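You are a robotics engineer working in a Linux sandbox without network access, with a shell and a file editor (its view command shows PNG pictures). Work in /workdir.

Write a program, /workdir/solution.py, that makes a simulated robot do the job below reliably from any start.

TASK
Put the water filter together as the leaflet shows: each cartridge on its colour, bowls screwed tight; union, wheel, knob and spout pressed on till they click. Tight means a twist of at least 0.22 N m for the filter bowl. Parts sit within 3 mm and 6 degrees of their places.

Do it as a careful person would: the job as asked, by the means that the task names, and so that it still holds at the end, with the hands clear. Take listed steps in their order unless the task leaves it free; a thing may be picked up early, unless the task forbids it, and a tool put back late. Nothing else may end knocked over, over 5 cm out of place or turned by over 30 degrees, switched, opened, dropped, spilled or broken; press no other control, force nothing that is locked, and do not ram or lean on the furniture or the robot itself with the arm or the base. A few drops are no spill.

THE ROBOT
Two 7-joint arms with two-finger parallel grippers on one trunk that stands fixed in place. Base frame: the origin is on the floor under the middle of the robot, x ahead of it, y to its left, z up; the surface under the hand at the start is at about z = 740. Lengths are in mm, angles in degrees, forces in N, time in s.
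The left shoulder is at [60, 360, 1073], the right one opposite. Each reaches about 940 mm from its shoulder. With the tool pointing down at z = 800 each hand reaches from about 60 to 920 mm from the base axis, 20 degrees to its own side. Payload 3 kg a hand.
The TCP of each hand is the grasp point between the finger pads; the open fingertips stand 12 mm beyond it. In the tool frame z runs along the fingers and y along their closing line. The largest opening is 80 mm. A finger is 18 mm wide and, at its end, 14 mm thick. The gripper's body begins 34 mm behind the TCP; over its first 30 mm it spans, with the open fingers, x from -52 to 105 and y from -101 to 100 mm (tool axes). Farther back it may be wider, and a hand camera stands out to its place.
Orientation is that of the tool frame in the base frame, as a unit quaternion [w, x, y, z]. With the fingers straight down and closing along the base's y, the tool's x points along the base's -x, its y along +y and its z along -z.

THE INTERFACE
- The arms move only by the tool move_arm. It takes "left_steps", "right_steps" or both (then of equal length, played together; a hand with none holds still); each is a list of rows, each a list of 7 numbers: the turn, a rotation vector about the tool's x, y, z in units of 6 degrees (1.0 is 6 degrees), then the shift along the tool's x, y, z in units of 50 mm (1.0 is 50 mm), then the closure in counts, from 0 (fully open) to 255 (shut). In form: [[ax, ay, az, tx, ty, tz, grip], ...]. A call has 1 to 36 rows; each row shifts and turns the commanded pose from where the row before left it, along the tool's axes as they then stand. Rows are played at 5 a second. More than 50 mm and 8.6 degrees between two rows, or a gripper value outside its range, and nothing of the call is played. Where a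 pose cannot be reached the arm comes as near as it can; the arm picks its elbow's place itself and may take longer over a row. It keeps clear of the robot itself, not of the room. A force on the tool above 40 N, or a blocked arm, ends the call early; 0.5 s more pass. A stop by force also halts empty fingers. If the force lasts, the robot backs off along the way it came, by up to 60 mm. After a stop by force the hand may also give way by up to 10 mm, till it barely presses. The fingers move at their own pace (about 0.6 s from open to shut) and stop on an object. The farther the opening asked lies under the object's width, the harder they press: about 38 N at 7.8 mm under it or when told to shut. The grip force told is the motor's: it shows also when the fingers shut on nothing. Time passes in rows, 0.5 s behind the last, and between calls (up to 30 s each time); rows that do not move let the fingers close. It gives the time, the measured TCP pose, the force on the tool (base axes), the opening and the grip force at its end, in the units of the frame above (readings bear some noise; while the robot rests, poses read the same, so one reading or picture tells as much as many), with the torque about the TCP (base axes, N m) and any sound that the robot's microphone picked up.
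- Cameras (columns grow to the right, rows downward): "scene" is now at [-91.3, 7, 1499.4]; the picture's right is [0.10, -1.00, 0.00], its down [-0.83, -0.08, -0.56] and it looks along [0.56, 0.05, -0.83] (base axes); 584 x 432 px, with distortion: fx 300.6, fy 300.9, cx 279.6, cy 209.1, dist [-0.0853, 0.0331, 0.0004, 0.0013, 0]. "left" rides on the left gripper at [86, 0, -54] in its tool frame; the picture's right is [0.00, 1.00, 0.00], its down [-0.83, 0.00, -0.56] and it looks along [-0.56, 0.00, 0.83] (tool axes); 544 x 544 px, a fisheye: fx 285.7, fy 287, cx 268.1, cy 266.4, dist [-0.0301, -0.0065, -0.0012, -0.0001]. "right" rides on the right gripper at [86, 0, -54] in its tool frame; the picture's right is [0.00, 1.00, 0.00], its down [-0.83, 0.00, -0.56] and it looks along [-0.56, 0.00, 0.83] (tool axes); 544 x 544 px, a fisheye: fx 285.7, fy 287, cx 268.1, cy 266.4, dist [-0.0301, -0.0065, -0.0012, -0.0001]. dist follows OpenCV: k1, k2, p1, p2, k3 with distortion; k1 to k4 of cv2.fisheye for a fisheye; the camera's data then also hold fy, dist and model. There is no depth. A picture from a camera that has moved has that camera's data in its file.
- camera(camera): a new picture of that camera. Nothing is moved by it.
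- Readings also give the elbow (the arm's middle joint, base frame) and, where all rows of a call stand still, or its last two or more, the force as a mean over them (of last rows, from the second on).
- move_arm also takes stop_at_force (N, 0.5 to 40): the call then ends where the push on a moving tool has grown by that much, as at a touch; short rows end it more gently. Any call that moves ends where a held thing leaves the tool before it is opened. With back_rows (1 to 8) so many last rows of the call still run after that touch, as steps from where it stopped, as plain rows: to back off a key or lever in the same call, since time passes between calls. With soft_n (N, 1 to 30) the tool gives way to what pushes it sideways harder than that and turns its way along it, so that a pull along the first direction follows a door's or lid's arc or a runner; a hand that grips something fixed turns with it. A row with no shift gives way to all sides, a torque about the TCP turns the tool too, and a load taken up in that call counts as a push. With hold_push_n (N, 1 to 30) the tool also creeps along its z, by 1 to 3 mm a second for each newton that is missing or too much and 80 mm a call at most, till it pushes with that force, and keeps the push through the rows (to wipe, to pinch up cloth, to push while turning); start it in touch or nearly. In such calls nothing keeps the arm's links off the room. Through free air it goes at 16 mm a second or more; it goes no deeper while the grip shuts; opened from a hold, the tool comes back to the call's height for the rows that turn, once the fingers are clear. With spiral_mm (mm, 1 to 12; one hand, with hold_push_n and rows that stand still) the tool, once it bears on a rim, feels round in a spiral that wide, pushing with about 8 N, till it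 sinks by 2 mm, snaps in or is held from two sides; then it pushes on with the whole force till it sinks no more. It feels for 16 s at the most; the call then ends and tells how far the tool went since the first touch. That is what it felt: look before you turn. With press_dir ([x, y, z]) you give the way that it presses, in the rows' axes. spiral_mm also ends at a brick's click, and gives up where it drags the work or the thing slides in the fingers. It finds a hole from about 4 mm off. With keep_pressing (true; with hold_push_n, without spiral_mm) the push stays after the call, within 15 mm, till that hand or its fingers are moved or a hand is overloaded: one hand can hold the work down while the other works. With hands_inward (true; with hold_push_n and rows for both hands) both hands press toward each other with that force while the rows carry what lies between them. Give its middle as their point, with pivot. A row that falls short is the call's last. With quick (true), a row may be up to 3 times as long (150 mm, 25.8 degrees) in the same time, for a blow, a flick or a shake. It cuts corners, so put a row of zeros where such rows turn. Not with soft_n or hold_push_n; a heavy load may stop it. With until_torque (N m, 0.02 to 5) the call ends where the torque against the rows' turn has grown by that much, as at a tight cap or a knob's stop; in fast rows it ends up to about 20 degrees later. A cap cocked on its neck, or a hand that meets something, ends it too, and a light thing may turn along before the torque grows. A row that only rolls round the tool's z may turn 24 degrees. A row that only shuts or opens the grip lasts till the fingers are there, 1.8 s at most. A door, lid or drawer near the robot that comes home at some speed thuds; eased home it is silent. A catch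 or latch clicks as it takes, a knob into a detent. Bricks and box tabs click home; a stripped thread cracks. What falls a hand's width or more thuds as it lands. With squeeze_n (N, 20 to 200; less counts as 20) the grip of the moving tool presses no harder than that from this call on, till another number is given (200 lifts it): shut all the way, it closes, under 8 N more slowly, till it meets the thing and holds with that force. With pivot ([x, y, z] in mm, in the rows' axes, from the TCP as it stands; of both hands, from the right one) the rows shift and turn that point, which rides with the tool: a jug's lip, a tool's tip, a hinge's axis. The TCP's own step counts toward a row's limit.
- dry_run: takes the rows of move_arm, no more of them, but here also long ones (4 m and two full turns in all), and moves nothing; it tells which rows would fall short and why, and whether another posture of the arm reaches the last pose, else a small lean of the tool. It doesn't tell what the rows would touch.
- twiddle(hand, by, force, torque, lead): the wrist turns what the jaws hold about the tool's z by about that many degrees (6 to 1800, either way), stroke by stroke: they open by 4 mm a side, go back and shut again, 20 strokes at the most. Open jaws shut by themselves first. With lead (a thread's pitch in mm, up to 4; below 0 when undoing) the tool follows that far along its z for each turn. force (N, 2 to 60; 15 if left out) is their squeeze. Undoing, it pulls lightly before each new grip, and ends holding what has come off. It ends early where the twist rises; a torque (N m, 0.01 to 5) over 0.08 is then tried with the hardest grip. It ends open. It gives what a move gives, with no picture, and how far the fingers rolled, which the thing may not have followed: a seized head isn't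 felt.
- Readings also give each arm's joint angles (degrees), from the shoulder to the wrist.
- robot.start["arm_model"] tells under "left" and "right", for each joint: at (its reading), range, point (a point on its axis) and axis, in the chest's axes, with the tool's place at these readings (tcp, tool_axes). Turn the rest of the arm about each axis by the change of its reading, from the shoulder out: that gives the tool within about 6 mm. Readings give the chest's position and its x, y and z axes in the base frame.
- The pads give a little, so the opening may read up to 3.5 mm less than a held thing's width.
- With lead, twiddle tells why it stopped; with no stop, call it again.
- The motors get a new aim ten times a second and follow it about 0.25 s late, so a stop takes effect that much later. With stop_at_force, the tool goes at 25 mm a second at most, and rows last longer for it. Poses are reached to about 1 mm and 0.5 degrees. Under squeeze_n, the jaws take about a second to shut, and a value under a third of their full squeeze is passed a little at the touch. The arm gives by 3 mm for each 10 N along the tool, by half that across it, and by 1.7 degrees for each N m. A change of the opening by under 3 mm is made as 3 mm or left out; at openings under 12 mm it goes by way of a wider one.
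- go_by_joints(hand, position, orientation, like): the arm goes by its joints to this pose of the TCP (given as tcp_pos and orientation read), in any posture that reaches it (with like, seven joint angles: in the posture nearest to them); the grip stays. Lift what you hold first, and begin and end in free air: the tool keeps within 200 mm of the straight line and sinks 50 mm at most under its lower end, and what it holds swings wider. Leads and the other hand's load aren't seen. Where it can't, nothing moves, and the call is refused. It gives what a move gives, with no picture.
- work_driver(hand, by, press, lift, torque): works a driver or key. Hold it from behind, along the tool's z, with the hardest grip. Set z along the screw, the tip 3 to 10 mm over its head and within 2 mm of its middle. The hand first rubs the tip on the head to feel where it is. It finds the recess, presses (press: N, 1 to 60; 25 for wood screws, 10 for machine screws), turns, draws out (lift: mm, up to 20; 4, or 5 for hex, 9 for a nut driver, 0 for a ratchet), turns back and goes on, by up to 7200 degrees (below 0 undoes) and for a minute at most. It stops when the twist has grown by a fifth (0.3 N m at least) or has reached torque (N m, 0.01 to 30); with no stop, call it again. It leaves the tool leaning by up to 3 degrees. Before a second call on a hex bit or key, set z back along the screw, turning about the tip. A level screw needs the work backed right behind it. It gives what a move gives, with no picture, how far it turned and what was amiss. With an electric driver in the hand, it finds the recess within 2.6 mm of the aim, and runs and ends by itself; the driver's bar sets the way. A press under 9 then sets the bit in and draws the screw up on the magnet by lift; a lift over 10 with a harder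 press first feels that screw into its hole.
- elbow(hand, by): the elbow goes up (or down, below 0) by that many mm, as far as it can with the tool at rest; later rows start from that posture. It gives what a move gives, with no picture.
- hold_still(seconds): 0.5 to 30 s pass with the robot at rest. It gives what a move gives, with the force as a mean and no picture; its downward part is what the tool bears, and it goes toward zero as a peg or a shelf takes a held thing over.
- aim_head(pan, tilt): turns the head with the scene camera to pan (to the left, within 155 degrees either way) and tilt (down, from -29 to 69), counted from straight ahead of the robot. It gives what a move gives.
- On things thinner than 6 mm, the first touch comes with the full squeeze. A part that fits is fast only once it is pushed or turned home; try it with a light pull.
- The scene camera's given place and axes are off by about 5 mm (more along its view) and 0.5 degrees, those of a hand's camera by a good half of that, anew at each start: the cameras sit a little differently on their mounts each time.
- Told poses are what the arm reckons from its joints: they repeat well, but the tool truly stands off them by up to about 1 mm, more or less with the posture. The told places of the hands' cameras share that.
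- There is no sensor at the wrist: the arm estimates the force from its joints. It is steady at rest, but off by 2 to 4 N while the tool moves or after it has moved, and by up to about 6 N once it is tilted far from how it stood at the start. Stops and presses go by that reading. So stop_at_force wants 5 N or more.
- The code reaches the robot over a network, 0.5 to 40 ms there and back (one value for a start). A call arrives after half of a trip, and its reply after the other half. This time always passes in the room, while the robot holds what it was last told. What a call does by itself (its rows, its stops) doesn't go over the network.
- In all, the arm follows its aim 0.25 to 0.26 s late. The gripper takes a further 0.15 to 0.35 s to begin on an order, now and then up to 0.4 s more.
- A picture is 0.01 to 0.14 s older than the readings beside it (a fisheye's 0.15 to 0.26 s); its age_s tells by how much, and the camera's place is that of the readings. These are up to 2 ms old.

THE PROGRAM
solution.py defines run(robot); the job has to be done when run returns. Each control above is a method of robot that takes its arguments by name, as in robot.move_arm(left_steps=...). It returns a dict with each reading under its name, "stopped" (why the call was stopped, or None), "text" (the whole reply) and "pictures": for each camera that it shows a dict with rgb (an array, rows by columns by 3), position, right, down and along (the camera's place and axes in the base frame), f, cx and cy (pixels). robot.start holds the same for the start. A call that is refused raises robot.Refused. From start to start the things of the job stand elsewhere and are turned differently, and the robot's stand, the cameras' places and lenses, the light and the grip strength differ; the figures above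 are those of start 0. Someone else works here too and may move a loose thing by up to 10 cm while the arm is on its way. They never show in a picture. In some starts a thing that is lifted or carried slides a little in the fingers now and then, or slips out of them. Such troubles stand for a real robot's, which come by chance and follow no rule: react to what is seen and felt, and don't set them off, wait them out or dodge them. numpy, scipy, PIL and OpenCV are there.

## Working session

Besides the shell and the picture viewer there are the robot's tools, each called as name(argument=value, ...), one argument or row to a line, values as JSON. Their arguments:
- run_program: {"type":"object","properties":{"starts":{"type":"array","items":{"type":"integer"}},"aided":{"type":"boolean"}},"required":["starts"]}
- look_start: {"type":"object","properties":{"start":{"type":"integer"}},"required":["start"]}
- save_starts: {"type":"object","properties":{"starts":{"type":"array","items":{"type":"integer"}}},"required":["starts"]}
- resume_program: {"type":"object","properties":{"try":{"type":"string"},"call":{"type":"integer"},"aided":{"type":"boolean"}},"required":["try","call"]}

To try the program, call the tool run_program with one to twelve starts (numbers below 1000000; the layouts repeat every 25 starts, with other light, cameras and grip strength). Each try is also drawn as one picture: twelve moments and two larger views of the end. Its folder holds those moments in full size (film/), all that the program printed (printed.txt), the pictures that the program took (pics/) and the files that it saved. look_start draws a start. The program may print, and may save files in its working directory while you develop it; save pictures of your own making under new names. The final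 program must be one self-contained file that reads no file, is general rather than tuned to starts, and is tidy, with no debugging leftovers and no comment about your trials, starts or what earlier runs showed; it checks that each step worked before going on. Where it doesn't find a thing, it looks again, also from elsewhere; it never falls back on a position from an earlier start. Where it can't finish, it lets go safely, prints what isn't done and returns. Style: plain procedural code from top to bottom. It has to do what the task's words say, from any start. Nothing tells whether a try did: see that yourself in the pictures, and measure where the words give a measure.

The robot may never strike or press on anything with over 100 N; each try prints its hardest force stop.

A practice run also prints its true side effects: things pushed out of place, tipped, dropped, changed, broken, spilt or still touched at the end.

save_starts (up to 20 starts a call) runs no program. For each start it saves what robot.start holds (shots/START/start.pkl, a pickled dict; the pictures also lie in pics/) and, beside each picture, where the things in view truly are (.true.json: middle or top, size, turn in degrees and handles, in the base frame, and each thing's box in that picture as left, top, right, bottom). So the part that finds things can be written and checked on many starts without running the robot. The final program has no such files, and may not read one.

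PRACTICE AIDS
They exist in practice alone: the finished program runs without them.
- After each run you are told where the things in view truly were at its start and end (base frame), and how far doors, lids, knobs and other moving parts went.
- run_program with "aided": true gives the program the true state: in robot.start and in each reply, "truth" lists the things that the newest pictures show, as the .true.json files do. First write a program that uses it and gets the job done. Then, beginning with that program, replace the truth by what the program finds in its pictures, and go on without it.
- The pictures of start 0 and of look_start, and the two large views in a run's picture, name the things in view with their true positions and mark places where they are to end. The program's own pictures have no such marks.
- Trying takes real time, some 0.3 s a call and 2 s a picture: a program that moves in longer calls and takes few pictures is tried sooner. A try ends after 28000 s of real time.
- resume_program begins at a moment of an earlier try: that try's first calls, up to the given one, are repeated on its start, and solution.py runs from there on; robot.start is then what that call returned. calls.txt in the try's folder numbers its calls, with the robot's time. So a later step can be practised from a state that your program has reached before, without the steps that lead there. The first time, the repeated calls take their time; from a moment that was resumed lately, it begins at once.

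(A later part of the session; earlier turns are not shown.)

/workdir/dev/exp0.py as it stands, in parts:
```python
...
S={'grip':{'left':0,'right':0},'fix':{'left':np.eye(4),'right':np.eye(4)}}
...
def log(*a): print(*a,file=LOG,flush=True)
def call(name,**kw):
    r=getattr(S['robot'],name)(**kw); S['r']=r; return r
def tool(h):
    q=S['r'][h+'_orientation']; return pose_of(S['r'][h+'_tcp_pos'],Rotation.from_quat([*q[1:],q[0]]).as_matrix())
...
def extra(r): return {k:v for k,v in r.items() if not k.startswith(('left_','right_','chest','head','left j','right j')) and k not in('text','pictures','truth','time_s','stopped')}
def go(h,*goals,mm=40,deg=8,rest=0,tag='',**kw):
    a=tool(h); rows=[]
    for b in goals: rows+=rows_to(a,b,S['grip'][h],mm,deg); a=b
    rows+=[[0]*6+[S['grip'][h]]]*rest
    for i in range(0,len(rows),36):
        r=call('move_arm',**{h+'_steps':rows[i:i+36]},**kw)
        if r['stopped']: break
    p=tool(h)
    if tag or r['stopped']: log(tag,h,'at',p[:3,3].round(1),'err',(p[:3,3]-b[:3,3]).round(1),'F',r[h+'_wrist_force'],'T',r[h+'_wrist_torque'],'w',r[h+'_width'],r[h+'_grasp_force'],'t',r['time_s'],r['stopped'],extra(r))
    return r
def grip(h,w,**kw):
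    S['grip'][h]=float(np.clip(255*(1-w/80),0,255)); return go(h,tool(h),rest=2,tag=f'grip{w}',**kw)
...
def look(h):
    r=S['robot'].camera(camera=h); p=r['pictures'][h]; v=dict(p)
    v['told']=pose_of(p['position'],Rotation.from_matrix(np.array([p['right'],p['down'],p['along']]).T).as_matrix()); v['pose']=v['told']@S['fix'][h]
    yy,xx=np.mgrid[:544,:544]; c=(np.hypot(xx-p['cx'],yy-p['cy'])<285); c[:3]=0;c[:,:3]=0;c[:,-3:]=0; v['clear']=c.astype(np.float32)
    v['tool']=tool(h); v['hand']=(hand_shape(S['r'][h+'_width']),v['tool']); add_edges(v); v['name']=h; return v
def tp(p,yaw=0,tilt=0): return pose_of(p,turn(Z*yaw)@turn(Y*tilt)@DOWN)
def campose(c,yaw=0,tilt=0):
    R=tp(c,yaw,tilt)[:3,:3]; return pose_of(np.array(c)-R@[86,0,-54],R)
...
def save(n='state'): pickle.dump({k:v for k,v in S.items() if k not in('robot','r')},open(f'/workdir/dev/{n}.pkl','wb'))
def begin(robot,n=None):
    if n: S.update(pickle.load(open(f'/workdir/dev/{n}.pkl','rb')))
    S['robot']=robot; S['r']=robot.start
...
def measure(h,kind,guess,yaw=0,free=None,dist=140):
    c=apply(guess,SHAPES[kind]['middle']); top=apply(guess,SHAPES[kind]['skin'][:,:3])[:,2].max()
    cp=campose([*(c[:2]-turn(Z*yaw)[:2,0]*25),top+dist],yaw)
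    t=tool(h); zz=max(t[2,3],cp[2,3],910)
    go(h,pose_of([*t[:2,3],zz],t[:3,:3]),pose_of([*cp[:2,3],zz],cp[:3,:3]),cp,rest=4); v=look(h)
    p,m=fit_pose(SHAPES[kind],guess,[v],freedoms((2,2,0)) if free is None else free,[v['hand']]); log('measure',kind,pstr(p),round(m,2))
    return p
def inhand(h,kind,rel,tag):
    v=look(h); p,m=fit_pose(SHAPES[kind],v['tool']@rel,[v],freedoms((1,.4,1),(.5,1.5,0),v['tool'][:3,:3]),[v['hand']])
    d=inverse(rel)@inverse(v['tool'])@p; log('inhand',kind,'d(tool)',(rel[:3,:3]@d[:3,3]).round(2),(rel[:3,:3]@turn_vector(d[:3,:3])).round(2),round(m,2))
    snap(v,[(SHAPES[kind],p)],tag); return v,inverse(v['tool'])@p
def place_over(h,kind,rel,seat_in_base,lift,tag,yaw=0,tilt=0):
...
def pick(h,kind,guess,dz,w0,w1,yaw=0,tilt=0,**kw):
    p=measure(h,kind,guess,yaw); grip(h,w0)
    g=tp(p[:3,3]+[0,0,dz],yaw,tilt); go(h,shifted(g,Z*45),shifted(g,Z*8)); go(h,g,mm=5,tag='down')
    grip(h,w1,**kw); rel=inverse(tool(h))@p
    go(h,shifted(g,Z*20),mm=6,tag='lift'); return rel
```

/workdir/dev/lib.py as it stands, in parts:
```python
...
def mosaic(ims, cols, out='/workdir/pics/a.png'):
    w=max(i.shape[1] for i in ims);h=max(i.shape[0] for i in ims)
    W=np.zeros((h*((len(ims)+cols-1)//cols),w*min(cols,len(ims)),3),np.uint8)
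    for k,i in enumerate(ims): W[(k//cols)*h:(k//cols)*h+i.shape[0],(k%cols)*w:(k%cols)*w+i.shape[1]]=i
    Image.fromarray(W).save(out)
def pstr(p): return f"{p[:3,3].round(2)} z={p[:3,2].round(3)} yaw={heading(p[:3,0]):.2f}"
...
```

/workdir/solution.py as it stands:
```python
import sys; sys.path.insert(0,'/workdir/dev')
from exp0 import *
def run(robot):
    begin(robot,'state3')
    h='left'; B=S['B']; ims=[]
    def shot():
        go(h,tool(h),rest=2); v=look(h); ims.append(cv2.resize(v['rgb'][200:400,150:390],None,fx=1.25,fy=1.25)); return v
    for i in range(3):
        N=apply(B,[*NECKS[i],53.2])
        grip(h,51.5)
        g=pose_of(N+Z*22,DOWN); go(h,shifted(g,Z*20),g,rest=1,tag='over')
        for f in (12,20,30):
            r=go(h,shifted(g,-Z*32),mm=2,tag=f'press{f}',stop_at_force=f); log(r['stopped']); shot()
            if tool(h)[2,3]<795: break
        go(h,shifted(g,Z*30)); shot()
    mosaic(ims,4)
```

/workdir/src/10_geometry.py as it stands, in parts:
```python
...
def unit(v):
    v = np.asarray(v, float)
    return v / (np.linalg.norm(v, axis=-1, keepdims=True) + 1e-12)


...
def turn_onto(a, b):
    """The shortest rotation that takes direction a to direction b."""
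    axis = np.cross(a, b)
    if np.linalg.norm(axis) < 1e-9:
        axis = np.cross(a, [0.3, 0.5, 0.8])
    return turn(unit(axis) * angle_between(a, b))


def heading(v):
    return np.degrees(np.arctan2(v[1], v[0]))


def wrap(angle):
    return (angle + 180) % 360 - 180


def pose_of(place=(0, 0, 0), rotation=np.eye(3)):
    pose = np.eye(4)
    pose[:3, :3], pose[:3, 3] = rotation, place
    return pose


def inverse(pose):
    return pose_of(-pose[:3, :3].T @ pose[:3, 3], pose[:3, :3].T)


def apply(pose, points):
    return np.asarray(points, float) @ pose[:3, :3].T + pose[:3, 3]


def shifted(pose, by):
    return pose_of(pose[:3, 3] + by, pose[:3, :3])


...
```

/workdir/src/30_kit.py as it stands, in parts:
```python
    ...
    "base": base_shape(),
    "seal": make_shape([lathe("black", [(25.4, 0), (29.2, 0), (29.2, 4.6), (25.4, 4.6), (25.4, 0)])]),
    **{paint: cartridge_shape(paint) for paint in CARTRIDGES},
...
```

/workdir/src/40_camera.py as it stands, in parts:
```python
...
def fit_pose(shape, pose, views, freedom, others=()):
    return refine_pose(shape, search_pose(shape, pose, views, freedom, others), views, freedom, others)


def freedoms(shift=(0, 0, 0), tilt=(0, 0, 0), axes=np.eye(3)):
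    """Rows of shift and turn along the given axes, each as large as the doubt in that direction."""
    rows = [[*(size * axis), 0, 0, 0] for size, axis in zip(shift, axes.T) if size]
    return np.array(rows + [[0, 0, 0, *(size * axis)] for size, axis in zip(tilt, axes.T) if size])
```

```bash
cd /workdir; cut -c1-170 runs/014_start1/log.txt
```

```text
grip51.5 left at [557.4 111.9 863.3] err [ 0.  -0.1  0.1] F [-0.9, 0.2, 0.8] T [0.06, -0.18, 0.03] w 51.3 0.1 t 120.1 None {}
over left at [374.9  83.5 816.1] err [-0.2 -0.1  0.3] F [-0.7, 0.2, 1.6] T [0.09, -0.14, -0.06] w 51.3 0.0 t 122.0 None {}
press12 left at [375.8  83.  804.5] err [ 0.7 -0.6 20.7] F [-0.5, 0.9, 1.5] T [-0.02, -0.18, -0.04] w 51.3 0.0 t 124.5 stopped in row 10 (left hand): the force on the too
stopped in row 10 (left hand): the force on the tool changed by as much as was asked; the commanded pose now lies on the row's line, as far along as the tool got
press20 left at [375.   83.6 792.4] err [-0.1  0.   8.6] F [-1.1, 1.7, 4.1] T [0.03, -0.18, 0.07] w 51.3 0.1 t 128.6 stopped in row 11 (left hand): the force on the tool 
stopped in row 11 (left hand): the force on the tool changed by as much as was asked; the commanded pose now lies on the row's line, as far along as the tool got
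grip51.5 left at [375.3  83.8 845.5] err [0.  0.1 0. ] F [-1.4, 1.5, 0.0] T [-0.01, -0.13, -0.04] w 51.3 0.0 t 132.9 None {}
over left at [466.   97.9 815.8] err [-0.   0.7  0. ] F [-1.0, 0.9, -0.4] T [0.07, -0.19, 0.03] w 51.3 0.1 t 134.5 None {}
press12 left at [465.8  97.4 809.5] err [-0.2  0.2 25.7] F [-1.1, 0.4, 0.2] T [0.05, -0.18, 0.05] w 51.3 0.1 t 136.4 stopped in row 7 (left hand): the force on the tool c
stopped in row 7 (left hand): the force on the tool changed by as much as was asked; the commanded pose now lies on the row's line, as far along as the tool got
press20 left at [466.1  97.5 809.2] err [ 0.1  0.3 25.4] F [-1.7, 0.9, 1.1] T [0.2, -0.31, 0.04] w 51.4 0.6 t 139.2 stopped in row 6 (left hand): the force on the tool ch
stopped in row 6 (left hand): the force on the tool changed by as much as was asked; the commanded pose now lies on the row's line, as far along as the tool got
press30 left at [466.2  97.7 792.2] err [0.2 0.5 8.4] F [-7.8, 5.8, 26.1] T [0.09, -0.04, 0.03] w 51.4 0.6 t 143.5 None {}
None
grip51.5 left at [465.7  97.5 835.8] err [0. 0. 0.] F [0.0, 0.2, -0.3] T [-0.03, -0.01, -0.02] w 51.3 0.1 t 147.9 None {}
over left at [556.9 110.6 816.6] err [-0.1 -0.2  0.8] F [-1.6, 0.2, 1.8] T [0.03, -0.21, -0.04] w 51.3 0.0 t 149.4 None {}
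press12 left at [557.4 110.6 810.4] err [ 0.4 -0.2 26.6] F [-0.3, 0.2, 3.5] T [0.1, -0.17, 0.05] w 51.3 0.1 t 151.3 stopped in row 7 (left hand): the force on the tool ch
stopped in row 7 (left hand): the force on the tool changed by as much as was asked; the commanded pose now lies on the row's line, as far along as the tool got
press20 left at [557.4 110.2 810.2] err [ 0.4 -0.6 26.4] F [-0.7, 0.0, 3.7] T [0.09, -0.08, 0.08] w 51.3 0.0 t 154.2 stopped in row 6 (left hand): the force on the tool c
stopped in row 6 (left hand): the force on the tool changed by as much as was asked; the commanded pose now lies on the row's line, as far along as the tool got
press30 left at [557.4 109.7 810.1] err [ 0.4 -1.1 26.3] F [-1.2, 1.7, 6.3] T [0.0, -0.2, 0.08] w 51.4 0.5 t 157.7 stopped in row 9 (left hand): the force on the tool cha
stopped in row 9 (left hand): the force on the tool changed by as much as was asked; the commanded pose now lies on the row's line, as far along as the tool got
```

View /workdir/pics/a.png

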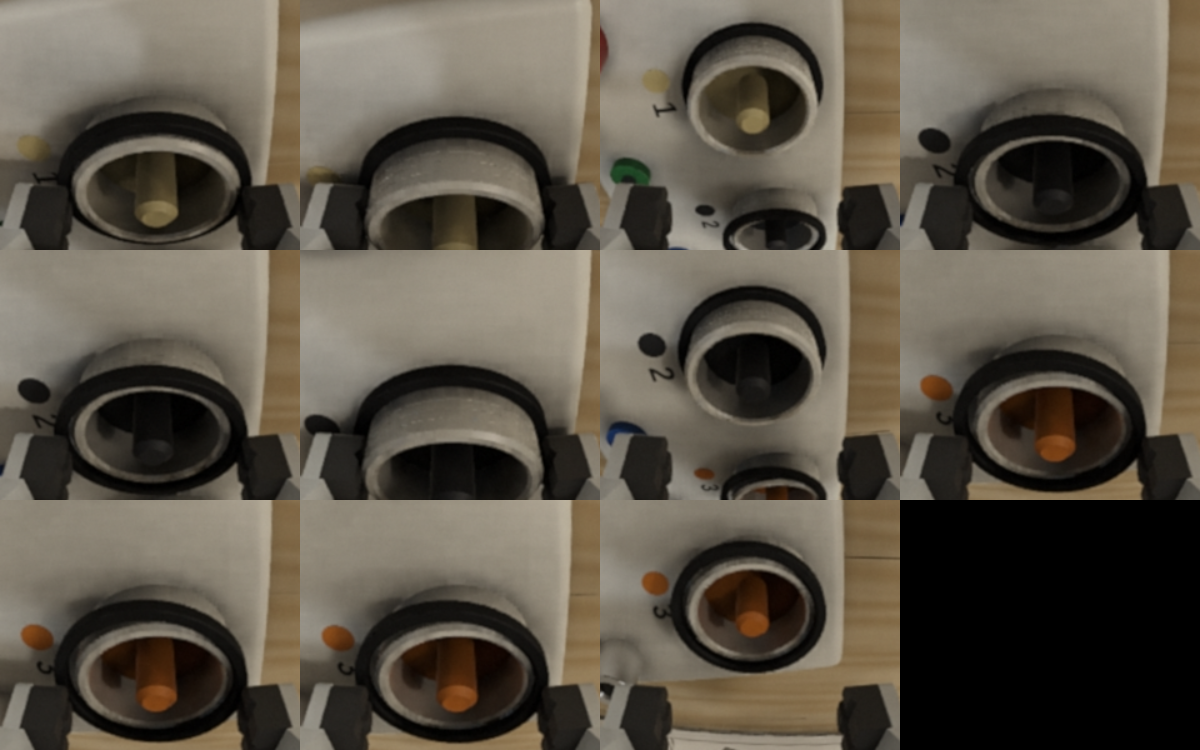

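```bash
cd /workdir
sed -i 's/(25.4, 0), (29.2, 0), (29.2, 4.6), (25.4, 4.6), (25.4, 0)/(25.2, 0), (29.1, 0), (29.1, 4.9), (25.2, 4.9), (25.2, 0)/' src/30_kit.py; cat runs/008_start1/solution.py; tail -1 runs/014_start1/calls.txt
```

```text
import sys; sys.path.insert(0,'/workdir/dev')
from exp0 import *
def run(robot):
    begin(robot,'state'); S['grip']={'left':0,'right':0}
    h='left'; B=S['B']
    for i,(y,w) in enumerate((([417,287],56.5),([502,289],55),([587,291],53.5))):
        p=measure(h,'seal',pose_of([*y,755.6]))
        grip(h,66)
        g=tp(p[:3,3]+[0,0,12.3]); go(h,shifted(g,Z*40),shifted(g,Z*8)); go(h,g,mm=5,tag='down')
        for k in range(4):
            r=grip(h,w)
            if r[h+'_grasp_force']<6: break
            grip(h,64); go(h,shifted(tool(h),Z*.8),tag='up')
        rel=inverse(tool(h))@p
        go(h,shifted(tool(h),Z*12),mm=3,rest=3,tag='lift'); inhand(h,'seal',rel,f'seal{i}a')
        S['safe']=840
        g,rel=place_over(h,'seal',rel,pose_of([*NECKS[i],PLATE]),30,f'seal{i}b')
        go(h,shifted(g,Z*11),mm=3,stop_at_force=6,tag='seat',rest=3); look(h)
        go(h,shifted(g,Z*1),mm=3,stop_at_force=6,tag='seat',rest=3); look(h)
        grip(h,66); go(h,shifted(tool(h),Z*30),rest=3); look(h)
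    S['safe']=845
    for i,(kind,xy) in enumerate((('cream',[502,465]),('black',[624,464]),('orange',[421,477]))):
        rel=pick(h,kind,pose_of([*xy,748]),76,52,0)
        g,rel=place_over(h,kind,rel,pose_of([*NECKS[i],PLATE]),35,f'cart{i}')
        for z in (20,15,8,0,-3,-6):
            r=go(h,shifted(g,Z*z),mm=3,stop_at_force=8,tag=f'ins{z}')
            if r['stopped']: break
        grip(h,52); go(h,shifted(tool(h),Z*30),rest=3); look(h); S['safe']=870
    for i,xyz in enumerate(([415,365,749],[326,362,748],[561,360,748])):
        rel=pick(h,'disc',pose_of(xyz),22,56,0,tilt=10*(i==1))
        g,rel=place_over(h,'disc',rel,pose_of([*NECKS[i],PLATE+85-12.5]),25,f'disc{i}')
        for z in (10,5,0,-3,-6):
            r=go(h,shifted(g,Z*z),mm=3,stop_at_force=8,tag=f'ins{z}')
            if r['stopped']: break
        grip(h,56); go(h,shifted(tool(h),Z*30),rest=3); look(h)
    save('state2')
139 160.7 s camera
```

```bash
cd /workdir; cat > solution.py <<'E'
import sys; sys.path.insert(0,'/workdir/dev')
from exp0 import *
def run(robot):
    begin(robot,'state3'); S['grip']['left']=91
    h='left'; B=S['B']; ims=[]
    def shot():
        go(h,tool(h),rest=2); v=look(h); ims.append(cv2.resize(v['rgb'][200:400,150:390],None,fx=1.25,fy=1.25)); return v
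    N=apply(B,[*NECKS[2],53.2])
    p=measure(h,'seal',pose_of(N-[0,0,2]),free=freedoms((1.5,1.5,.5),(1,1,0))); log(N,p[:3,3]-N)
    d=p[:3,3]-N; yaw=wrap(2*(heading(d)-90))/2; log('yaw',yaw)
    grip(h,68); g=tp(N+Z*11,yaw); go(h,shifted(g,Z*30),shifted(g,Z*8)); go(h,g,mm=3,tag='down',stop_at_force=6)
    grip(h,57.5); shot(); grip(h,64); go(h,shifted(g,Z*14)); grip(h,51.5); shot()
    r=go(h,shifted(g,-Z*24),mm=2,tag='press',stop_at_force=32); shot()
    go(h,shifted(g,Z*50))
    S['safe']=845
    for i,(kind,xy) in enumerate((('cream',[502,464]),('black',[624,464]),('orange',[421,476]))):
        rel=pick(h,kind,pose_of([*xy,748]),76,52,0)
        g,rel=place_over(h,kind,rel,pose_of([*NECKS[i],PLATE]),35,f'cart{i}')
        r=go(h,shifted(g,-Z*6),mm=3,stop_at_force=8,tag=f'ins')
        grip(h,52); go(h,shifted(tool(h),Z*30)); S['safe']=870
    for i,xyz in enumerate(([415,364,749],[326,361,748],[562,359,748])):
        rel=pick(h,'disc',pose_of(xyz),22,56,0,tilt=10*(i==1))
        g,rel=place_over(h,'disc',rel,pose_of([*NECKS[i],PLATE+85-12.5]),25,f'disc{i}')
        r=go(h,shifted(g,-Z*6),mm=3,stop_at_force=8,tag=f'ins')
        grip(h,56); go(h,shifted(tool(h),Z*30))
    go(h,shifted(tool(h),Z*60),tp([480,360,1000]))
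    mosaic(ims,4); save('state4')
    h='right'
    go(h,tp([520,-260,1000]),rest=4); look(h)
E
```

```text
(no output)
```

resume_program(
  try="runs/014_start1",
  call=139,
  aided=true,
)

```text
start 1: the program ran to its end; ended at 307 s after 92 calls; force stops 0; side effects: none; picture: runs/015_start1/film.png
truly, at the start (base frame, mm): filter base middle [470.0, 67.0, 770.0], turned 9.0 degrees; bowl seal middle [417.0, 287.0, 758.0], turned -88.0 degrees; sediment cartridge middle [502.0, 465.0, 790.0], turned 139.0 degrees; centring disc middle [415.0, 365.0, 760.0], turned -88.0 degrees; bowl seal middle [502.0, 289.0, 758.0], turned -88.0 degrees; carbon cartridge middle [624.0, 464.0, 790.0], turned -88.0 degrees; centring disc middle [326.0, 362.0, 759.0], turned 43.0 degrees; bowl seal middle [587.0, 291.0, 758.0], turned -88.0 degrees; mineral cartridge middle [421.0, 477.0, 790.0], turned -47.0 degrees; centring disc middle [561.0, 360.0, 759.0], turned 86.0 degrees; inlet strainer middle [514.0, 354.0, 764.0], turned 76.0 degrees; filter bowl middle [353.0, -234.0, 776.0], turned 35.0 degrees; filter bowl middle [488.0, -389.0, 776.0], turned -147.0 degrees; filter bowl middle [596.0, -289.0, 777.0], turned 74.0 degrees; hose union middle [341.0, 455.0, 764.0], turned 109.0 degrees; month wheel middle [504.0, -283.0, 756.0], turned -133.0 degrees
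truly, at the end (base frame, mm): filter base middle [470.0, 67.0, 770.0], turned 9.0 degrees; bowl seal middle [375.0, 83.0, 777.0], turned -89.0 degrees; sediment cartridge middle [374.0, 83.0, 817.0], turned 139.0 degrees; centring disc middle [373.0, 83.0, 859.0], turned -88.0 degrees; bowl seal middle [466.0, 96.0, 777.0], turned -89.0 degrees; carbon cartridge middle [465.0, 97.0, 817.0], turned -88.0 degrees; centring disc middle [465.0, 96.0, 859.0], turned 42.0 degrees; bowl seal middle [557.0, 110.0, 777.0], turned -91.0 degrees; mineral cartridge middle [557.0, 111.0, 817.0], turned -45.0 degrees; centring disc middle [557.0, 111.0, 859.0], turned 86.0 degrees; inlet strainer middle [514.0, 355.0, 764.0], turned 75.0 degrees; filter bowl middle [353.0, -234.0, 776.0], turned 35.0 degrees; filter bowl middle [488.0, -389.0, 776.0], turned -147.0 degrees; filter bowl middle [596.0, -289.0, 777.0], turned 74.0 degrees; hose union middle [341.0, 457.0, 764.0], turned 109.0 degrees; month wheel middle [504.0, -283.0, 756.0], turned -133.0 degrees
```

```bash
cd /workdir; grep -v "^grip5[26]\|^lift\|^down" runs/015_start1/log.txt | cut -c1-150; tail -1 runs/015_start1/calls.txt; cp runs/015_start1/pics/$(ls runs/015_start1/pics | grep right.png | tail -1) pics/b.png
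```

```text
measure seal [556.21 109.5  790.73] z=[ 0.003 -0.009  1.   ] yaw=0.00 0.62
[557.02413069 110.82889749 793.76506269] [-0.81037835 -1.32406553 -3.03982529]
yaw -31.46821401691085
grip68 left at [618.3 110.9 882.4] err [0. 0. 0.] F [-0.7, 0.8, 1.7] T [-0.12, -0.22, -0.02] w 68.2 0.0 t 164.4 None {}
grip57.5 left at [556.4 109.8 804.6] err [-0.4 -0.9 -0.1] F [-2.1, -1.3, 0.3] T [-0.15, -0.15, 0.04] w 57.8 1.5 t 168.3 None {}
grip64 left at [556.4 110.8 804.8] err [-0.1  0.9  0.2] F [-1.1, 0.5, -0.1] T [-0.09, -0.18, 0.03] w 63.8 0.0 t 170.8 None {}
grip51.5 left at [557.  110.8 818.7] err [ 0.  -0.1  1. ] F [-0.7, -0.1, -0.1] T [0.2, -0.05, -0.06] w 51.8 0.0 t 172.8 None {}
press left at [558.3 110.2 792.2] err [ 1.3 -0.6 11.4] F [-10.1, 4.4, 29.0] T [0.16, -0.13, 0.07] w 51.8 0.1 t 178.3 None {}
measure cream [502.29 464.71 748.  ] z=[0. 0. 1.] yaw=0.00 0.62
grip0 left at [502.6 464.3 824.1] err [-0.3  0.  -0.1] F [-0.6, 1.4, 1.4] T [-0.05, -0.01, 0.04] w 36.3 36.9 t 189.4 None {}
inhand cream d(tool) [-0.34 -0.87  0.08] [0.53 0.4  0.  ] 0.56
base [469.87  67.58 740.5 ] z=[0. 0. 1.] yaw=8.60 0.74
ins left at [374.   83.  851.2] err [-0.4 -0.9  5.8] F [-0.5, 1.1, 3.1] T [-0.09, -0.14, -0.06] w 36.3 37.5 t 199.4 stopped in row 14 (left hand): the
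measure black [625.33 464.29 748.  ] z=[0. 0. 1.] yaw=0.00 0.57
grip0 left at [625.6 464.4 823.8] err [-0.3 -0.3 -0.1] F [-0.4, 0.8, 2.0] T [0.04, -0.1, 0.04] w 37.0 37.1 t 210.8 None {}
inhand black d(tool) [ 0.64  0.41 -0.02] [ 0.04  0.67 -0.  ] 0.74
base [470.37  67.46 740.2 ] z=[0. 0. 1.] yaw=8.44 0.54
ins left at [467.4  96.9 850.9] err [0.5 0.1 5.9] F [-0.7, 0.6, 2.9] T [-0.01, -0.17, 0.05] w 37.0 36.9 t 220.9 stopped in row 14 (left hand): the for
measure orange [420.8  476.19 748.  ] z=[0. 0. 1.] yaw=0.00 0.56
grip0 left at [421.4 476.3 824.3] err [0.  0.  0.1] F [-1.0, -0.6, 1.9] T [0.17, -0.26, 0.04] w 35.9 37.2 t 231.5 None {}
inhand orange d(tool) [-0.85 -0.29 -0.16] [ 0.36 -0.47  0.  ] 0.69
base [470.3   67.33 740.24] z=[0. 0. 1.] yaw=8.60 0.47
ins left at [557.4 110.4 851.5] err [ 0.9 -0.7  6.2] F [-0.4, 0.9, 1.8] T [0.01, -0.14, -0.03] w 35.7 36.3 t 241.7 stopped in row 14 (left hand): the 
measure disc [415.88 365.43 749.  ] z=[0. 0. 1.] yaw=0.00 0.31
grip0 left at [416.2 365.5 770.7] err [0.1 0.3 0. ] F [-1.0, 0.5, 1.9] T [0.03, -0.27, 0.07] w 40.6 36.9 t 252.1 None {}
inhand disc d(tool) [-1.02  0.58  0.19] [0.14 0.05 0.  ] 0.77
base [470.26  67.5  740.06] z=[0. 0. 1.] yaw=8.63 0.54
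ins left at [374.4  83.3 869.8] err [0.3 0.5 6.2] F [-1.1, 1.1, 1.9] T [-0.03, -0.15, 0.09] w 40.6 37.0 t 260.7 stopped in row 11 (left hand): the for
measure disc [326.54 365.74 748.  ] z=[0. 0. 1.] yaw=0.00 0.37
grip0 left at [326.7 365.4 770.2] err [ 0.   0.1 -0.3] F [0.0, -0.2, 2.8] T [0.16, -0.11, 0.0] w 40.6 37.1 t 271.2 None {}
inhand disc d(tool) [-1.07 -0.39  0.17] [-0.01 -0.56 -0.  ] 0.86
base [470.55  66.99 740.05] z=[0. 0. 1.] yaw=8.44 0.45
ins left at [465.5  96.3 870. ] err [ 0.2 -0.4  5.7] F [-1.0, 0.8, 1.3] T [-0.03, -0.22, 0.14] w 40.6 36.6 t 280.1 stopped in row 11 (left hand): the 
measure disc [561.7 362.2 748. ] z=[0. 0. 1.] yaw=0.00 0.4
grip0 left at [561.4 361.7 769.4] err [ 0.1 -0.9 -0.9] F [-0.2, 0.4, 1.1] T [0.01, -0.09, 0.13] w 40.6 37.1 t 292.6 None {}
inhand disc d(tool) [-1.82 -0.08 -0.3 ] [-0.35 -2.47 -0.  ] 0.84
base [470.26  67.2  740.12] z=[0. 0. 1.] yaw=8.66 0.37
ins left at [554.9 110.  869.8] err [ 0.3 -0.3  7. ] F [-1.1, 1.5, 0.7] T [-0.07, -0.16, -0.07] w 40.6 37.1 t 300.8 stopped in row 10 (left hand): the
231 307.3 s camera
```

View /workdir/pics/b.png

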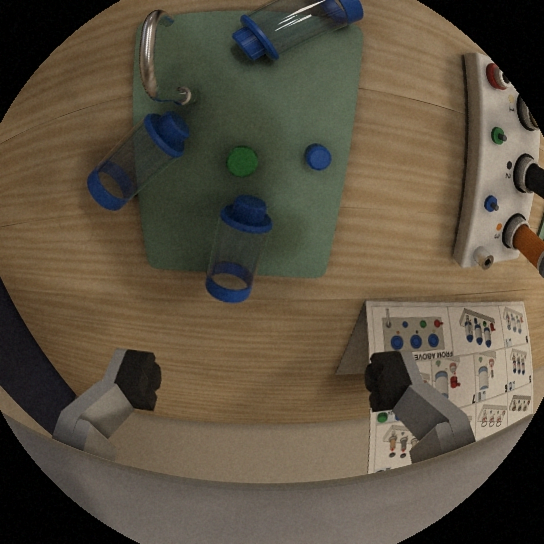

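```bash
cd /workdir
cat >> dev/exp0.py <<'E'
def lean_grasp(p,height,theta,up=1):
    a=p[:3,2]; y=unit(np.cross(Z,a)); d=-np.cross(a,y); d=d*np.sign(-d[2]); z=np.cos(np.radians(theta))*d-np.sin(np.radians(theta))*a
    x=np.cross(y,z)
    if x[2]*up<0: x,y=-x,-y
    return pose_of(apply(p,[0,0,height]),np.column_stack([x,y,z]))
def lying(c,head): a=np.array([np.cos(np.radians(head)),np.sin(np.radians(head)),0]); return pose_of(np.array(c)-57.2*a,turn_onto(Z,a))
def joints(h): log('   joints',S['r'][h+'_joint angles'])
E
cat > solution.py <<'E'
import sys; sys.path.insert(0,'/workdir/dev')
from exp0 import *
def run(robot):
    begin(robot,'state4'); h='right'; B=S['B']; ims=[]
    def shot(things=()):
        go(h,tool(h),rest=2); v=look(h); ims.append(cv2.resize(v['rgb'][100:460,92:452],None,fx=.83,fy=.83)); return v
    v1=look(h); go(h,campose([590,-230,990],0,0),rest=4); v2=look(h)
    p=lying([596,-289,776.5],164); p,m=fit_pose(SHAPES['bowl'],p,[v1,v2],freedoms((2,2,1),(2,2,0),p[:3,:3]),[v2['hand']]); log(pstr(p),m)
    g=lean_grasp(p,106.5,45); grip(h,56)
    go(h,shifted(g,-g[:3,2]*40+Z*100),shifted(g,-g[:3,2]*40)); joints(h); go(h,g,mm=8,tag='down',stop_at_force=8); joints(h)
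    grip(h,0); shot(); rel=inverse(tool(h))@p
    go(h,shifted(g,Z*20),mm=6,tag='lift'); go(h,shifted(g,Z*170),tag='lift',rest=3); inhand(h,'bowl',rel,'b1')
    up=pose_of([540,-120,740],turn_onto(p[:3,2],Z)@p[:3,:3]); g2=up@inverse(rel)
    go(h,shifted(g2,Z*100),tag='turned',rest=3); joints(h); v,rel=inhand(h,'bowl',rel,'b2'); shot()
    go(h,shifted(g2,Z*8)); go(h,shifted(g2,-Z*8),mm=2,stop_at_force=6,tag='stand'); grip(h,60); shot()
    go(h,shifted(tool(h),-g2[:3,2]*30),shifted(tool(h),-g2[:3,2]*30+Z*60))
    p=measure(h,'bowl',pose_of([540,-120,740]),dist=110)
    g=tp(p[:3,3]+Z*112); go(h,shifted(g,Z*30)); go(h,g,mm=6,tag='down',stop_at_force=8); grip(h,0); rel=inverse(tool(h))@p
    go(h,shifted(g,Z*160),tag='lift',rest=3); inhand(h,'bowl',rel,'b3')
    N=apply(B,[*NECKS[2],53.2]); g=tp(N+Z*112)
    go(h,shifted(g,Z*110),rest=4); v=shot()
    B2,m=fit_pose(SHAPES['base'],B,[v],freedoms((2,2,.3),(0,0,.3)),[v['hand']]); log('base',pstr(B2),m); S['B']=B2
    N=apply(B2,[*NECKS[2],53.2]); g=tp(N+Z*112)
    go(h,shifted(g,Z*85)); go(h,shifted(g,Z*8),mm=5,stop_at_force=8,tag='over',rest=3); shot(); go(h,shifted(g,-Z*20),mm=2,stop_at_force=8,tag='seat'); shot(); joints(h)
    mosaic(ims,3); save('state5')
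E
```

```text
(no output)
```

resume_program(
  try="runs/015_start1",
  call=231,
  aided=true,
)

```text
start 1: the program ran to its end; ended at 362 s after 39 calls; force stops 0; side effects: purifier bowl2 is still touched; picture: runs/016_start1/film.png
truly, at the start (base frame, mm): filter base middle [470.0, 67.0, 770.0], turned 9.0 degrees; bowl seal middle [417.0, 287.0, 758.0], turned -88.0 degrees; sediment cartridge middle [502.0, 465.0, 790.0], turned 139.0 degrees; centring disc middle [415.0, 365.0, 760.0], turned -88.0 degrees; bowl seal middle [502.0, 289.0, 758.0], turned -88.0 degrees; carbon cartridge middle [624.0, 464.0, 790.0], turned -88.0 degrees; centring disc middle [326.0, 362.0, 759.0], turned 43.0 degrees; bowl seal middle [587.0, 291.0, 758.0], turned -88.0 degrees; mineral cartridge middle [421.0, 477.0, 790.0], turned -47.0 degrees; centring disc middle [561.0, 360.0, 759.0], turned 86.0 degrees; inlet strainer middle [514.0, 354.0, 764.0], turned 76.0 degrees; filter bowl middle [353.0, -234.0, 776.0], turned 35.0 degrees; filter bowl middle [488.0, -389.0, 776.0], turned -147.0 degrees; filter bowl middle [596.0, -289.0, 777.0], turned 74.0 degrees; hose union middle [341.0, 455.0, 764.0], turned 109.0 degrees; month wheel middle [504.0, -283.0, 756.0], turned -133.0 degrees
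truly, at the end (base frame, mm): filter base middle [470.0, 67.0, 770.0], turned 9.0 degrees; bowl seal middle [375.0, 83.0, 777.0], turned -89.0 degrees; sediment cartridge middle [374.0, 83.0, 817.0], turned 139.0 degrees; centring disc middle [373.0, 83.0, 859.0], turned -88.0 degrees; bowl seal middle [466.0, 96.0, 777.0], turned -89.0 degrees; carbon cartridge middle [465.0, 97.0, 817.0], turned -88.0 degrees; centring disc middle [465.0, 96.0, 859.0], turned 42.0 degrees; bowl seal middle [557.0, 110.0, 777.0], turned -91.0 degrees; mineral cartridge middle [557.0, 111.0, 817.0], turned -45.0 degrees; centring disc middle [557.0, 111.0, 859.0], turned 86.0 degrees; inlet strainer middle [514.0, 355.0, 764.0], turned 75.0 degrees; filter bowl middle [352.0, -234.0, 776.0], turned 35.0 degrees; filter bowl middle [556.0, 111.0, 843.0], turned 33.0 degrees; hose union middle [341.0, 457.0, 764.0], turned 109.0 degrees; month wheel middle [503.0, -283.0, 756.0], turned -133.0 degrees; flow knob middle [496.0, -206.0, 760.0], turned 147.0 degrees
```

```bash
cd /workdir; cat runs/016_start1/log.txt | cut -c1-170; tail -1 runs/016_start1/calls.txt
```

```text
[ 650.69 -304.88  775.78] z=[-0.961  0.277  0.002] yaw=73.49 0.4900297222629058
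grip56 right at [ 675.9 -231.   936.7] err [-0.1  0.   0. ] F [-1.4, -0.4, -2.1] T [0.04, -0.04, -0.03] w 55.9 0.0 t 311.3 None {}
   joints [26.4, 19.1, -12.6, 141.4, -135.2, 25.8, -17.0]
down right at [ 537.2 -272.3  786.4] err [-11.1   3.1  10.4] F [0.5, -2.8, -2.8] T [0.27, -0.11, 0.25] w 55.9 0.1 t 318.4 stopped in row 4 (right hand): the force on the 
   joints [24.7, 23.6, -11.1, 138.4, -139.2, 27.9, -11.3]
grip0 right at [ 537.8 -272.6  786.3] err [ 0.6 -0.3 -0.1] F [-0.2, -1.9, -2.1] T [0.29, -0.08, 0.19] w 32.7 37.4 t 319.9 None {}
lift right at [ 548.6 -275.7  796.5] err [ 0.3 -0.3  0.5] F [-0.6, -2.2, -4.7] T [0.22, -0.12, 0.06] w 32.7 37.3 t 322.3 None {}
lift right at [ 547.5 -275.   946.3] err [-0.8  0.4  0.3] F [-0.7, -1.6, -5.7] T [0.14, -0.24, 0.09] w 32.7 37.3 t 324.2 None {}
inhand bowl d(tool) [-0.91  0.87 -0.75] [-0.1  -0.41 -0.  ] 0.6
turned right at [ 549.3 -123.2  956.6] err [-0.5 -0.2 -0.8] F [-2.0, 1.7, -0.6] T [0.03, -0.15, 0.11] w 32.7 37.5 t 327.9 None {}
   joints [25.5, 29.9, -10.0, 94.5, 26.2, 96.5, -155.4]
inhand bowl d(tool) [-1.16  0.67 -0.86] [ 0.08 -0.63  0.  ] 0.71
stand right at [ 549.8 -123.   856.9] err [-0.   0.   7.5] F [-1.1, 2.2, 0.4] T [-0.09, -0.25, 0.18] w 32.7 37.8 t 332.4 stopped in row 8 (right hand): the force on the t
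grip60 right at [ 549.8 -123.   856.9] err [0. 0. 0.] F [-1.0, 2.3, 0.8] T [-0.08, -0.25, 0.19] w 59.7 0.0 t 333.9 None {}
measure bowl [ 539.27 -121.07  740.  ] z=[0. 0. 1.] yaw=0.00 0.49
down right at [ 539.4 -120.6  851.6] err [ 0.1  0.5 -0.4] F [-0.6, 0.3, 0.9] T [0.11, 0.04, 0.09] w 59.7 0.0 t 344.7 None {}
grip0 right at [ 539.3 -120.6  851.6] err [-0.1  0.   0. ] F [-0.5, 0.3, 0.9] T [0.06, 0.05, 0.07] w 32.9 36.5 t 346.2 None {}
lift right at [ 539.3 -122.2 1012.2] err [ 0.  -1.1  0.2] F [-1.3, 0.5, -1.8] T [-0.03, -0.15, -0.09] w 32.9 36.9 t 348.4 None {}
inhand bowl d(tool) [-0.52  0.41 -0.05] [-0.17  0.3   0.  ] 0.52
base [468.95  66.6  739.92] z=[0. 0. 1.] yaw=8.44 0.48110514116372183
over right at [556.4 109.7 912.8] err [ 0.8 -0.1 -0.3] F [-0.9, 0.9, -0.5] T [-0.01, -0.01, -0.07] w 32.9 37.1 t 357.2 None {}
seat right at [555.4 110.  897.3] err [-0.2  0.2 12.2] F [-2.0, 0.1, 1.1] T [0.06, -0.16, 0.04] w 32.9 36.8 t 361.1 stopped in row 11 (right hand): the force on the tool 
   joints [67.0, 38.2, -28.0, 94.5, 21.3, 52.7, 31.4]
270 362.2 s camera
```

View /workdir/pics/a.png

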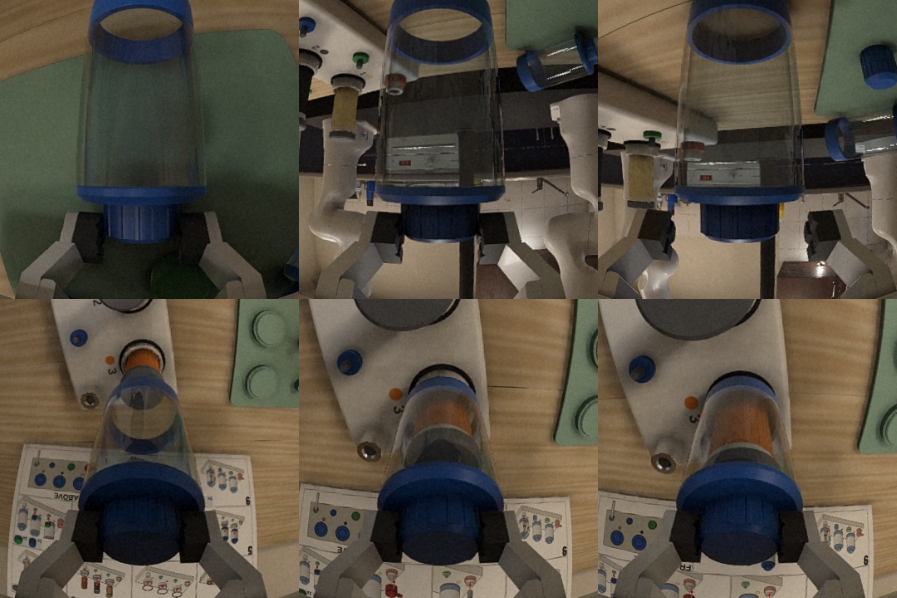

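```bash
cd /workdir
cat > solution.py <<'E'
import sys; sys.path.insert(0,'/workdir/dev')
from exp0 import *
def run(robot):
    begin(robot,'state5'); h='right'; B=S['B']; ims=[]
    def rep(tag): r=S['r']; log(tag,tool(h)[:3,3].round(1),'j7',r[h+'_joint angles'][6],'F',r[h+'_wrist_force'],'T',r[h+'_wrist_torque'],'w',r[h+'_width'],r['time_s'],(r['stopped'] or '')[:90],{k:v for k,v in extra(r).items() if not k.startswith('stopped')})
    def roll(a,g,step=10,**kw):
        n=int(np.ceil(abs(a)/step)); return call('move_arm',right_steps=[[0,0,a/n/6,0,0,0,g]]*n,**kw)
    for k in range(7):
        for j in range(2):
            r=roll(60,255,hold_push_n=5,until_torque=.3); rep('turn')
            if r['stopped']: break
        if r['stopped']: break
        S['grip'][h]=110; call('move_arm',right_steps=[[0]*6+[110]]*2); roll(-120,110,20); call('move_arm',right_steps=[[0]*6+[255]]*2); rep('regrip')
    log(r['text'])
    call('hold_still',seconds=1); rep('still')
    for k in range(4):
        r=roll(3,255,1.5); rep('more')
    save('state6')
E
```

```text
(no output)
```

resume_program(
  try="runs/016_start1",
  call=270,
  aided=true,
)

```text
start 1: the program ran to its end; ended at 428 s after 40 calls; force stops 0; side effects: purifier bowl2 is still touched; picture: runs/017_start1/film.png
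truly, at the start (base frame, mm): filter base middle [470.0, 67.0, 770.0], turned 9.0 degrees; bowl seal middle [417.0, 287.0, 758.0], turned -88.0 degrees; sediment cartridge middle [502.0, 465.0, 790.0], turned 139.0 degrees; centring disc middle [415.0, 365.0, 760.0], turned -88.0 degrees; bowl seal middle [502.0, 289.0, 758.0], turned -88.0 degrees; carbon cartridge middle [624.0, 464.0, 790.0], turned -88.0 degrees; centring disc middle [326.0, 362.0, 759.0], turned 43.0 degrees; bowl seal middle [587.0, 291.0, 758.0], turned -88.0 degrees; mineral cartridge middle [421.0, 477.0, 790.0], turned -47.0 degrees; centring disc middle [561.0, 360.0, 759.0], turned 86.0 degrees; inlet strainer middle [514.0, 354.0, 764.0], turned 76.0 degrees; filter bowl middle [353.0, -234.0, 776.0], turned 35.0 degrees; filter bowl middle [488.0, -389.0, 776.0], turned -147.0 degrees; filter bowl middle [596.0, -289.0, 777.0], turned 74.0 degrees; hose union middle [341.0, 455.0, 764.0], turned 109.0 degrees; month wheel middle [504.0, -283.0, 756.0], turned -133.0 degrees
truly, at the end (base frame, mm): filter base middle [468.0, 68.0, 770.0], turned 9.0 degrees; bowl seal middle [372.0, 82.0, 777.0], turned -88.0 degrees; sediment cartridge middle [372.0, 81.0, 817.0], turned 140.0 degrees; centring disc middle [372.0, 81.0, 859.0], turned -88.0 degrees; bowl seal middle [463.0, 97.0, 777.0], turned -88.0 degrees; carbon cartridge middle [463.0, 97.0, 817.0], turned -87.0 degrees; centring disc middle [463.0, 96.0, 859.0], turned 43.0 degrees; bowl seal middle [554.0, 112.0, 777.0], turned -90.0 degrees; mineral cartridge middle [554.0, 112.0, 817.0], turned -44.0 degrees; centring disc middle [554.0, 111.0, 859.0], turned 87.0 degrees; inlet strainer middle [514.0, 355.0, 764.0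], turned 75.0 degrees; filter bowl middle [352.0, -234.0, 776.0], turned 35.0 degrees; filter bowl middle [487.0, -391.0, 776.0], turned -146.0 degrees; filter bowl middle [554.0, 112.0, 841.0], turned 123.0 degrees; hose union middle [341.0, 457.0, 764.0], turned 109.0 degrees; month wheel middle [503.0, -283.0, 756.0], turned -133.0 degrees
```

```bash
cd /workdir; cat runs/017_start1/log.txt | cut -c1-230; tail -1 runs/017_start1/calls.txt
```

```text
turn [555.8 110.2 896.8] j7 87.3 F [-1.0, 1.6, 4.4] T [0.06, 0.0, -0.06] w 32.9 364.3  {}
turn [552.1 109.9 896.8] j7 119.9 F [-8.7, -2.5, 2.5] T [0.12, 0.49, 0.08] w 32.9 366.8  {'right hand out of reach, approached as far as the arm can': 'row 6 (row 6: joint 7 at its end (1 is at the shoulder); short by 0.0 mm and 9
regrip [554.6 110.2 896.7] j7 0.7 F [-2.1, 2.8, -0.2] T [0.03, -0.1, 0.07] w 33.1 371.7  {}
turn [553.8 107.6 896.3] j7 60.3 F [-7.9, -4.2, 3.9] T [0.0, 0.04, 0.06] w 33.1 373.4  {}
turn [552.1 107.7 895.7] j7 119.6 F [-14.3, -6.0, 4.8] T [0.15, -0.08, 0.14] w 33.1 375.1  {'right hand out of reach, approached as far as the arm can': 'row 6 (row 6: joint 7 at its end (1 is at the shoulder); short by 0.0 mm and
regrip [555.5 111.  894.6] j7 2.1 F [0.0, 1.3, 0.3] T [0.27, 0.06, -0.12] w 33.0 380.8  {}
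turn [554.7 109.  894.3] j7 61.3 F [-0.9, 0.1, 3.0] T [0.13, 0.08, -0.03] w 33.0 382.5  {}
turn [552.9 108.7 893.6] j7 119.7 F [-7.9, -3.4, 2.7] T [0.25, 0.43, 0.06] w 33.0 384.2  {}
regrip [554.9 111.4 894.5] j7 1.8 F [-0.2, 5.8, 4.3] T [0.1, 0.04, 0.03] w 32.9 389.7  {}
turn [554.4 110.1 894.1] j7 61.1 F [-5.5, -1.1, 7.1] T [0.17, -0.04, -0.05] w 32.9 391.4  {}
turn [553.4 109.8 893.7] j7 119.5 F [-8.0, 1.7, 3.7] T [-0.05, 0.45, -0.05] w 33.0 393.5  {}
regrip [554.8 111.7 894.3] j7 1.9 F [-0.3, 6.0, 4.0] T [0.14, 0.04, -0.09] w 33.1 398.8  {}
turn [554.4 110.5 894. ] j7 61.1 F [-4.4, 2.1, 6.4] T [-0.03, -0.04, 0.06] w 33.1 400.5  {}
turn [553.6 110.1 893.5] j7 119.6 F [-7.1, 2.3, 2.9] T [0.0, 0.25, 0.07] w 33.1 402.2  {}
regrip [554.8 111.4 894.3] j7 1.9 F [-0.8, 4.2, 2.8] T [0.14, -0.06, -0.03] w 32.9 406.9  {}
turn [554.3 110.8 893.9] j7 61.0 F [-3.5, 0.9, 3.4] T [0.17, 0.18, 0.08] w 32.9 408.6  {}
turn [553.5 110.5 893.6] j7 119.7 F [-1.4, 2.9, 3.0] T [-0.02, 0.32, -0.01] w 32.9 410.3  {}
regrip [554.4 112.  894.2] j7 2.2 F [-1.3, 2.8, 4.5] T [0.16, -0.17, -0.02] w 33.1 415.1  {}
turn [554.4 110.9 893.7] j7 61.7 F [-5.5, 1.7, 6.4] T [0.0, 0.06, -0.06] w 33.1 416.8  {}
turn [553.4 110.6 893.1] j7 119.7 F [-7.0, -0.1, 4.0] T [0.24, -0.12, -0.02] w 33.1 418.5  {}
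regrip [555.3 111.6 894.2] j7 1.8 F [0.0, 3.4, 4.1] T [0.21, 0.05, -0.06] w 32.9 423.3  {}
time_s: 418.5
left_tcp_pos: [479.3, 358.6, 1001.6]
left_orientation: [-0.001, -0.001, 1.0, 0.002]
left_wrist_force: [-0.5, 0.6, 2.1]
left_wrist_torque: [0.05, -0.04, 0.06]
left_width: 55.6
left_grasp_force: 0.1
left_joint angles: [0.9, -16.7, -0.6, 147.9, -0.5, 48.9, 0.7]
left_elbow: [47.8, 360.9, 1399.0]
right_tcp_pos: [553.4, 110.6, 893.1]
right_orientation: [-0.003, 0.82, 0.572, -0.001]
right_wrist_force: [-7.0, -0.1, 4.0]
right_wrist_torque: [0.24, -0.12, -0.02]
right_width: 33.1
right_grasp_force: 36.9
right_joint angles: [96.7, 73.3, -78.9, 90.5, 73.3, 79.5, 119.7]
right_elbow: [104.0, -44.8, 1149.1]
right joints allow a turn about the tool's z of: [0.0, -330.0]
chest position: [-0.1, 0.1, 1073.0]
chest axes: [[1.0, -0.0001, 0.0002], [0.0001, 1.0, 0.0001], [-0.0002, -0.0001, 1.0]]
head pan, tilt: [2.0, 53.0]
still [555.3 111.6 894.2] j7 1.8 F [0.1, 3.4, 4.0] T [0.22, 0.06, -0.05] w 32.9 424.8  {}
more [555.3 111.5 894.1] j7 4.8 F [-1.3, 4.0, 4.5] T [0.19, -0.08, -0.07] w 32.9 425.7  {}
more [555.3 111.4 894.1] j7 7.7 F [-1.6, 4.7, 3.8] T [0.09, -0.1, -0.06] w 32.9 426.6  {}
more [555.4 111.3 894.1] j7 10.8 F [-0.1, 4.6, 3.8] T [0.09, 0.08, -0.07] w 32.9 427.5  {}
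more [555.4 111.2 894.1] j7 13.5 F [-0.5, 4.5, 3.4] T [0.08, 0.0, -0.11] w 32.9 428.4  {}
310 428.4 s move_arm
```

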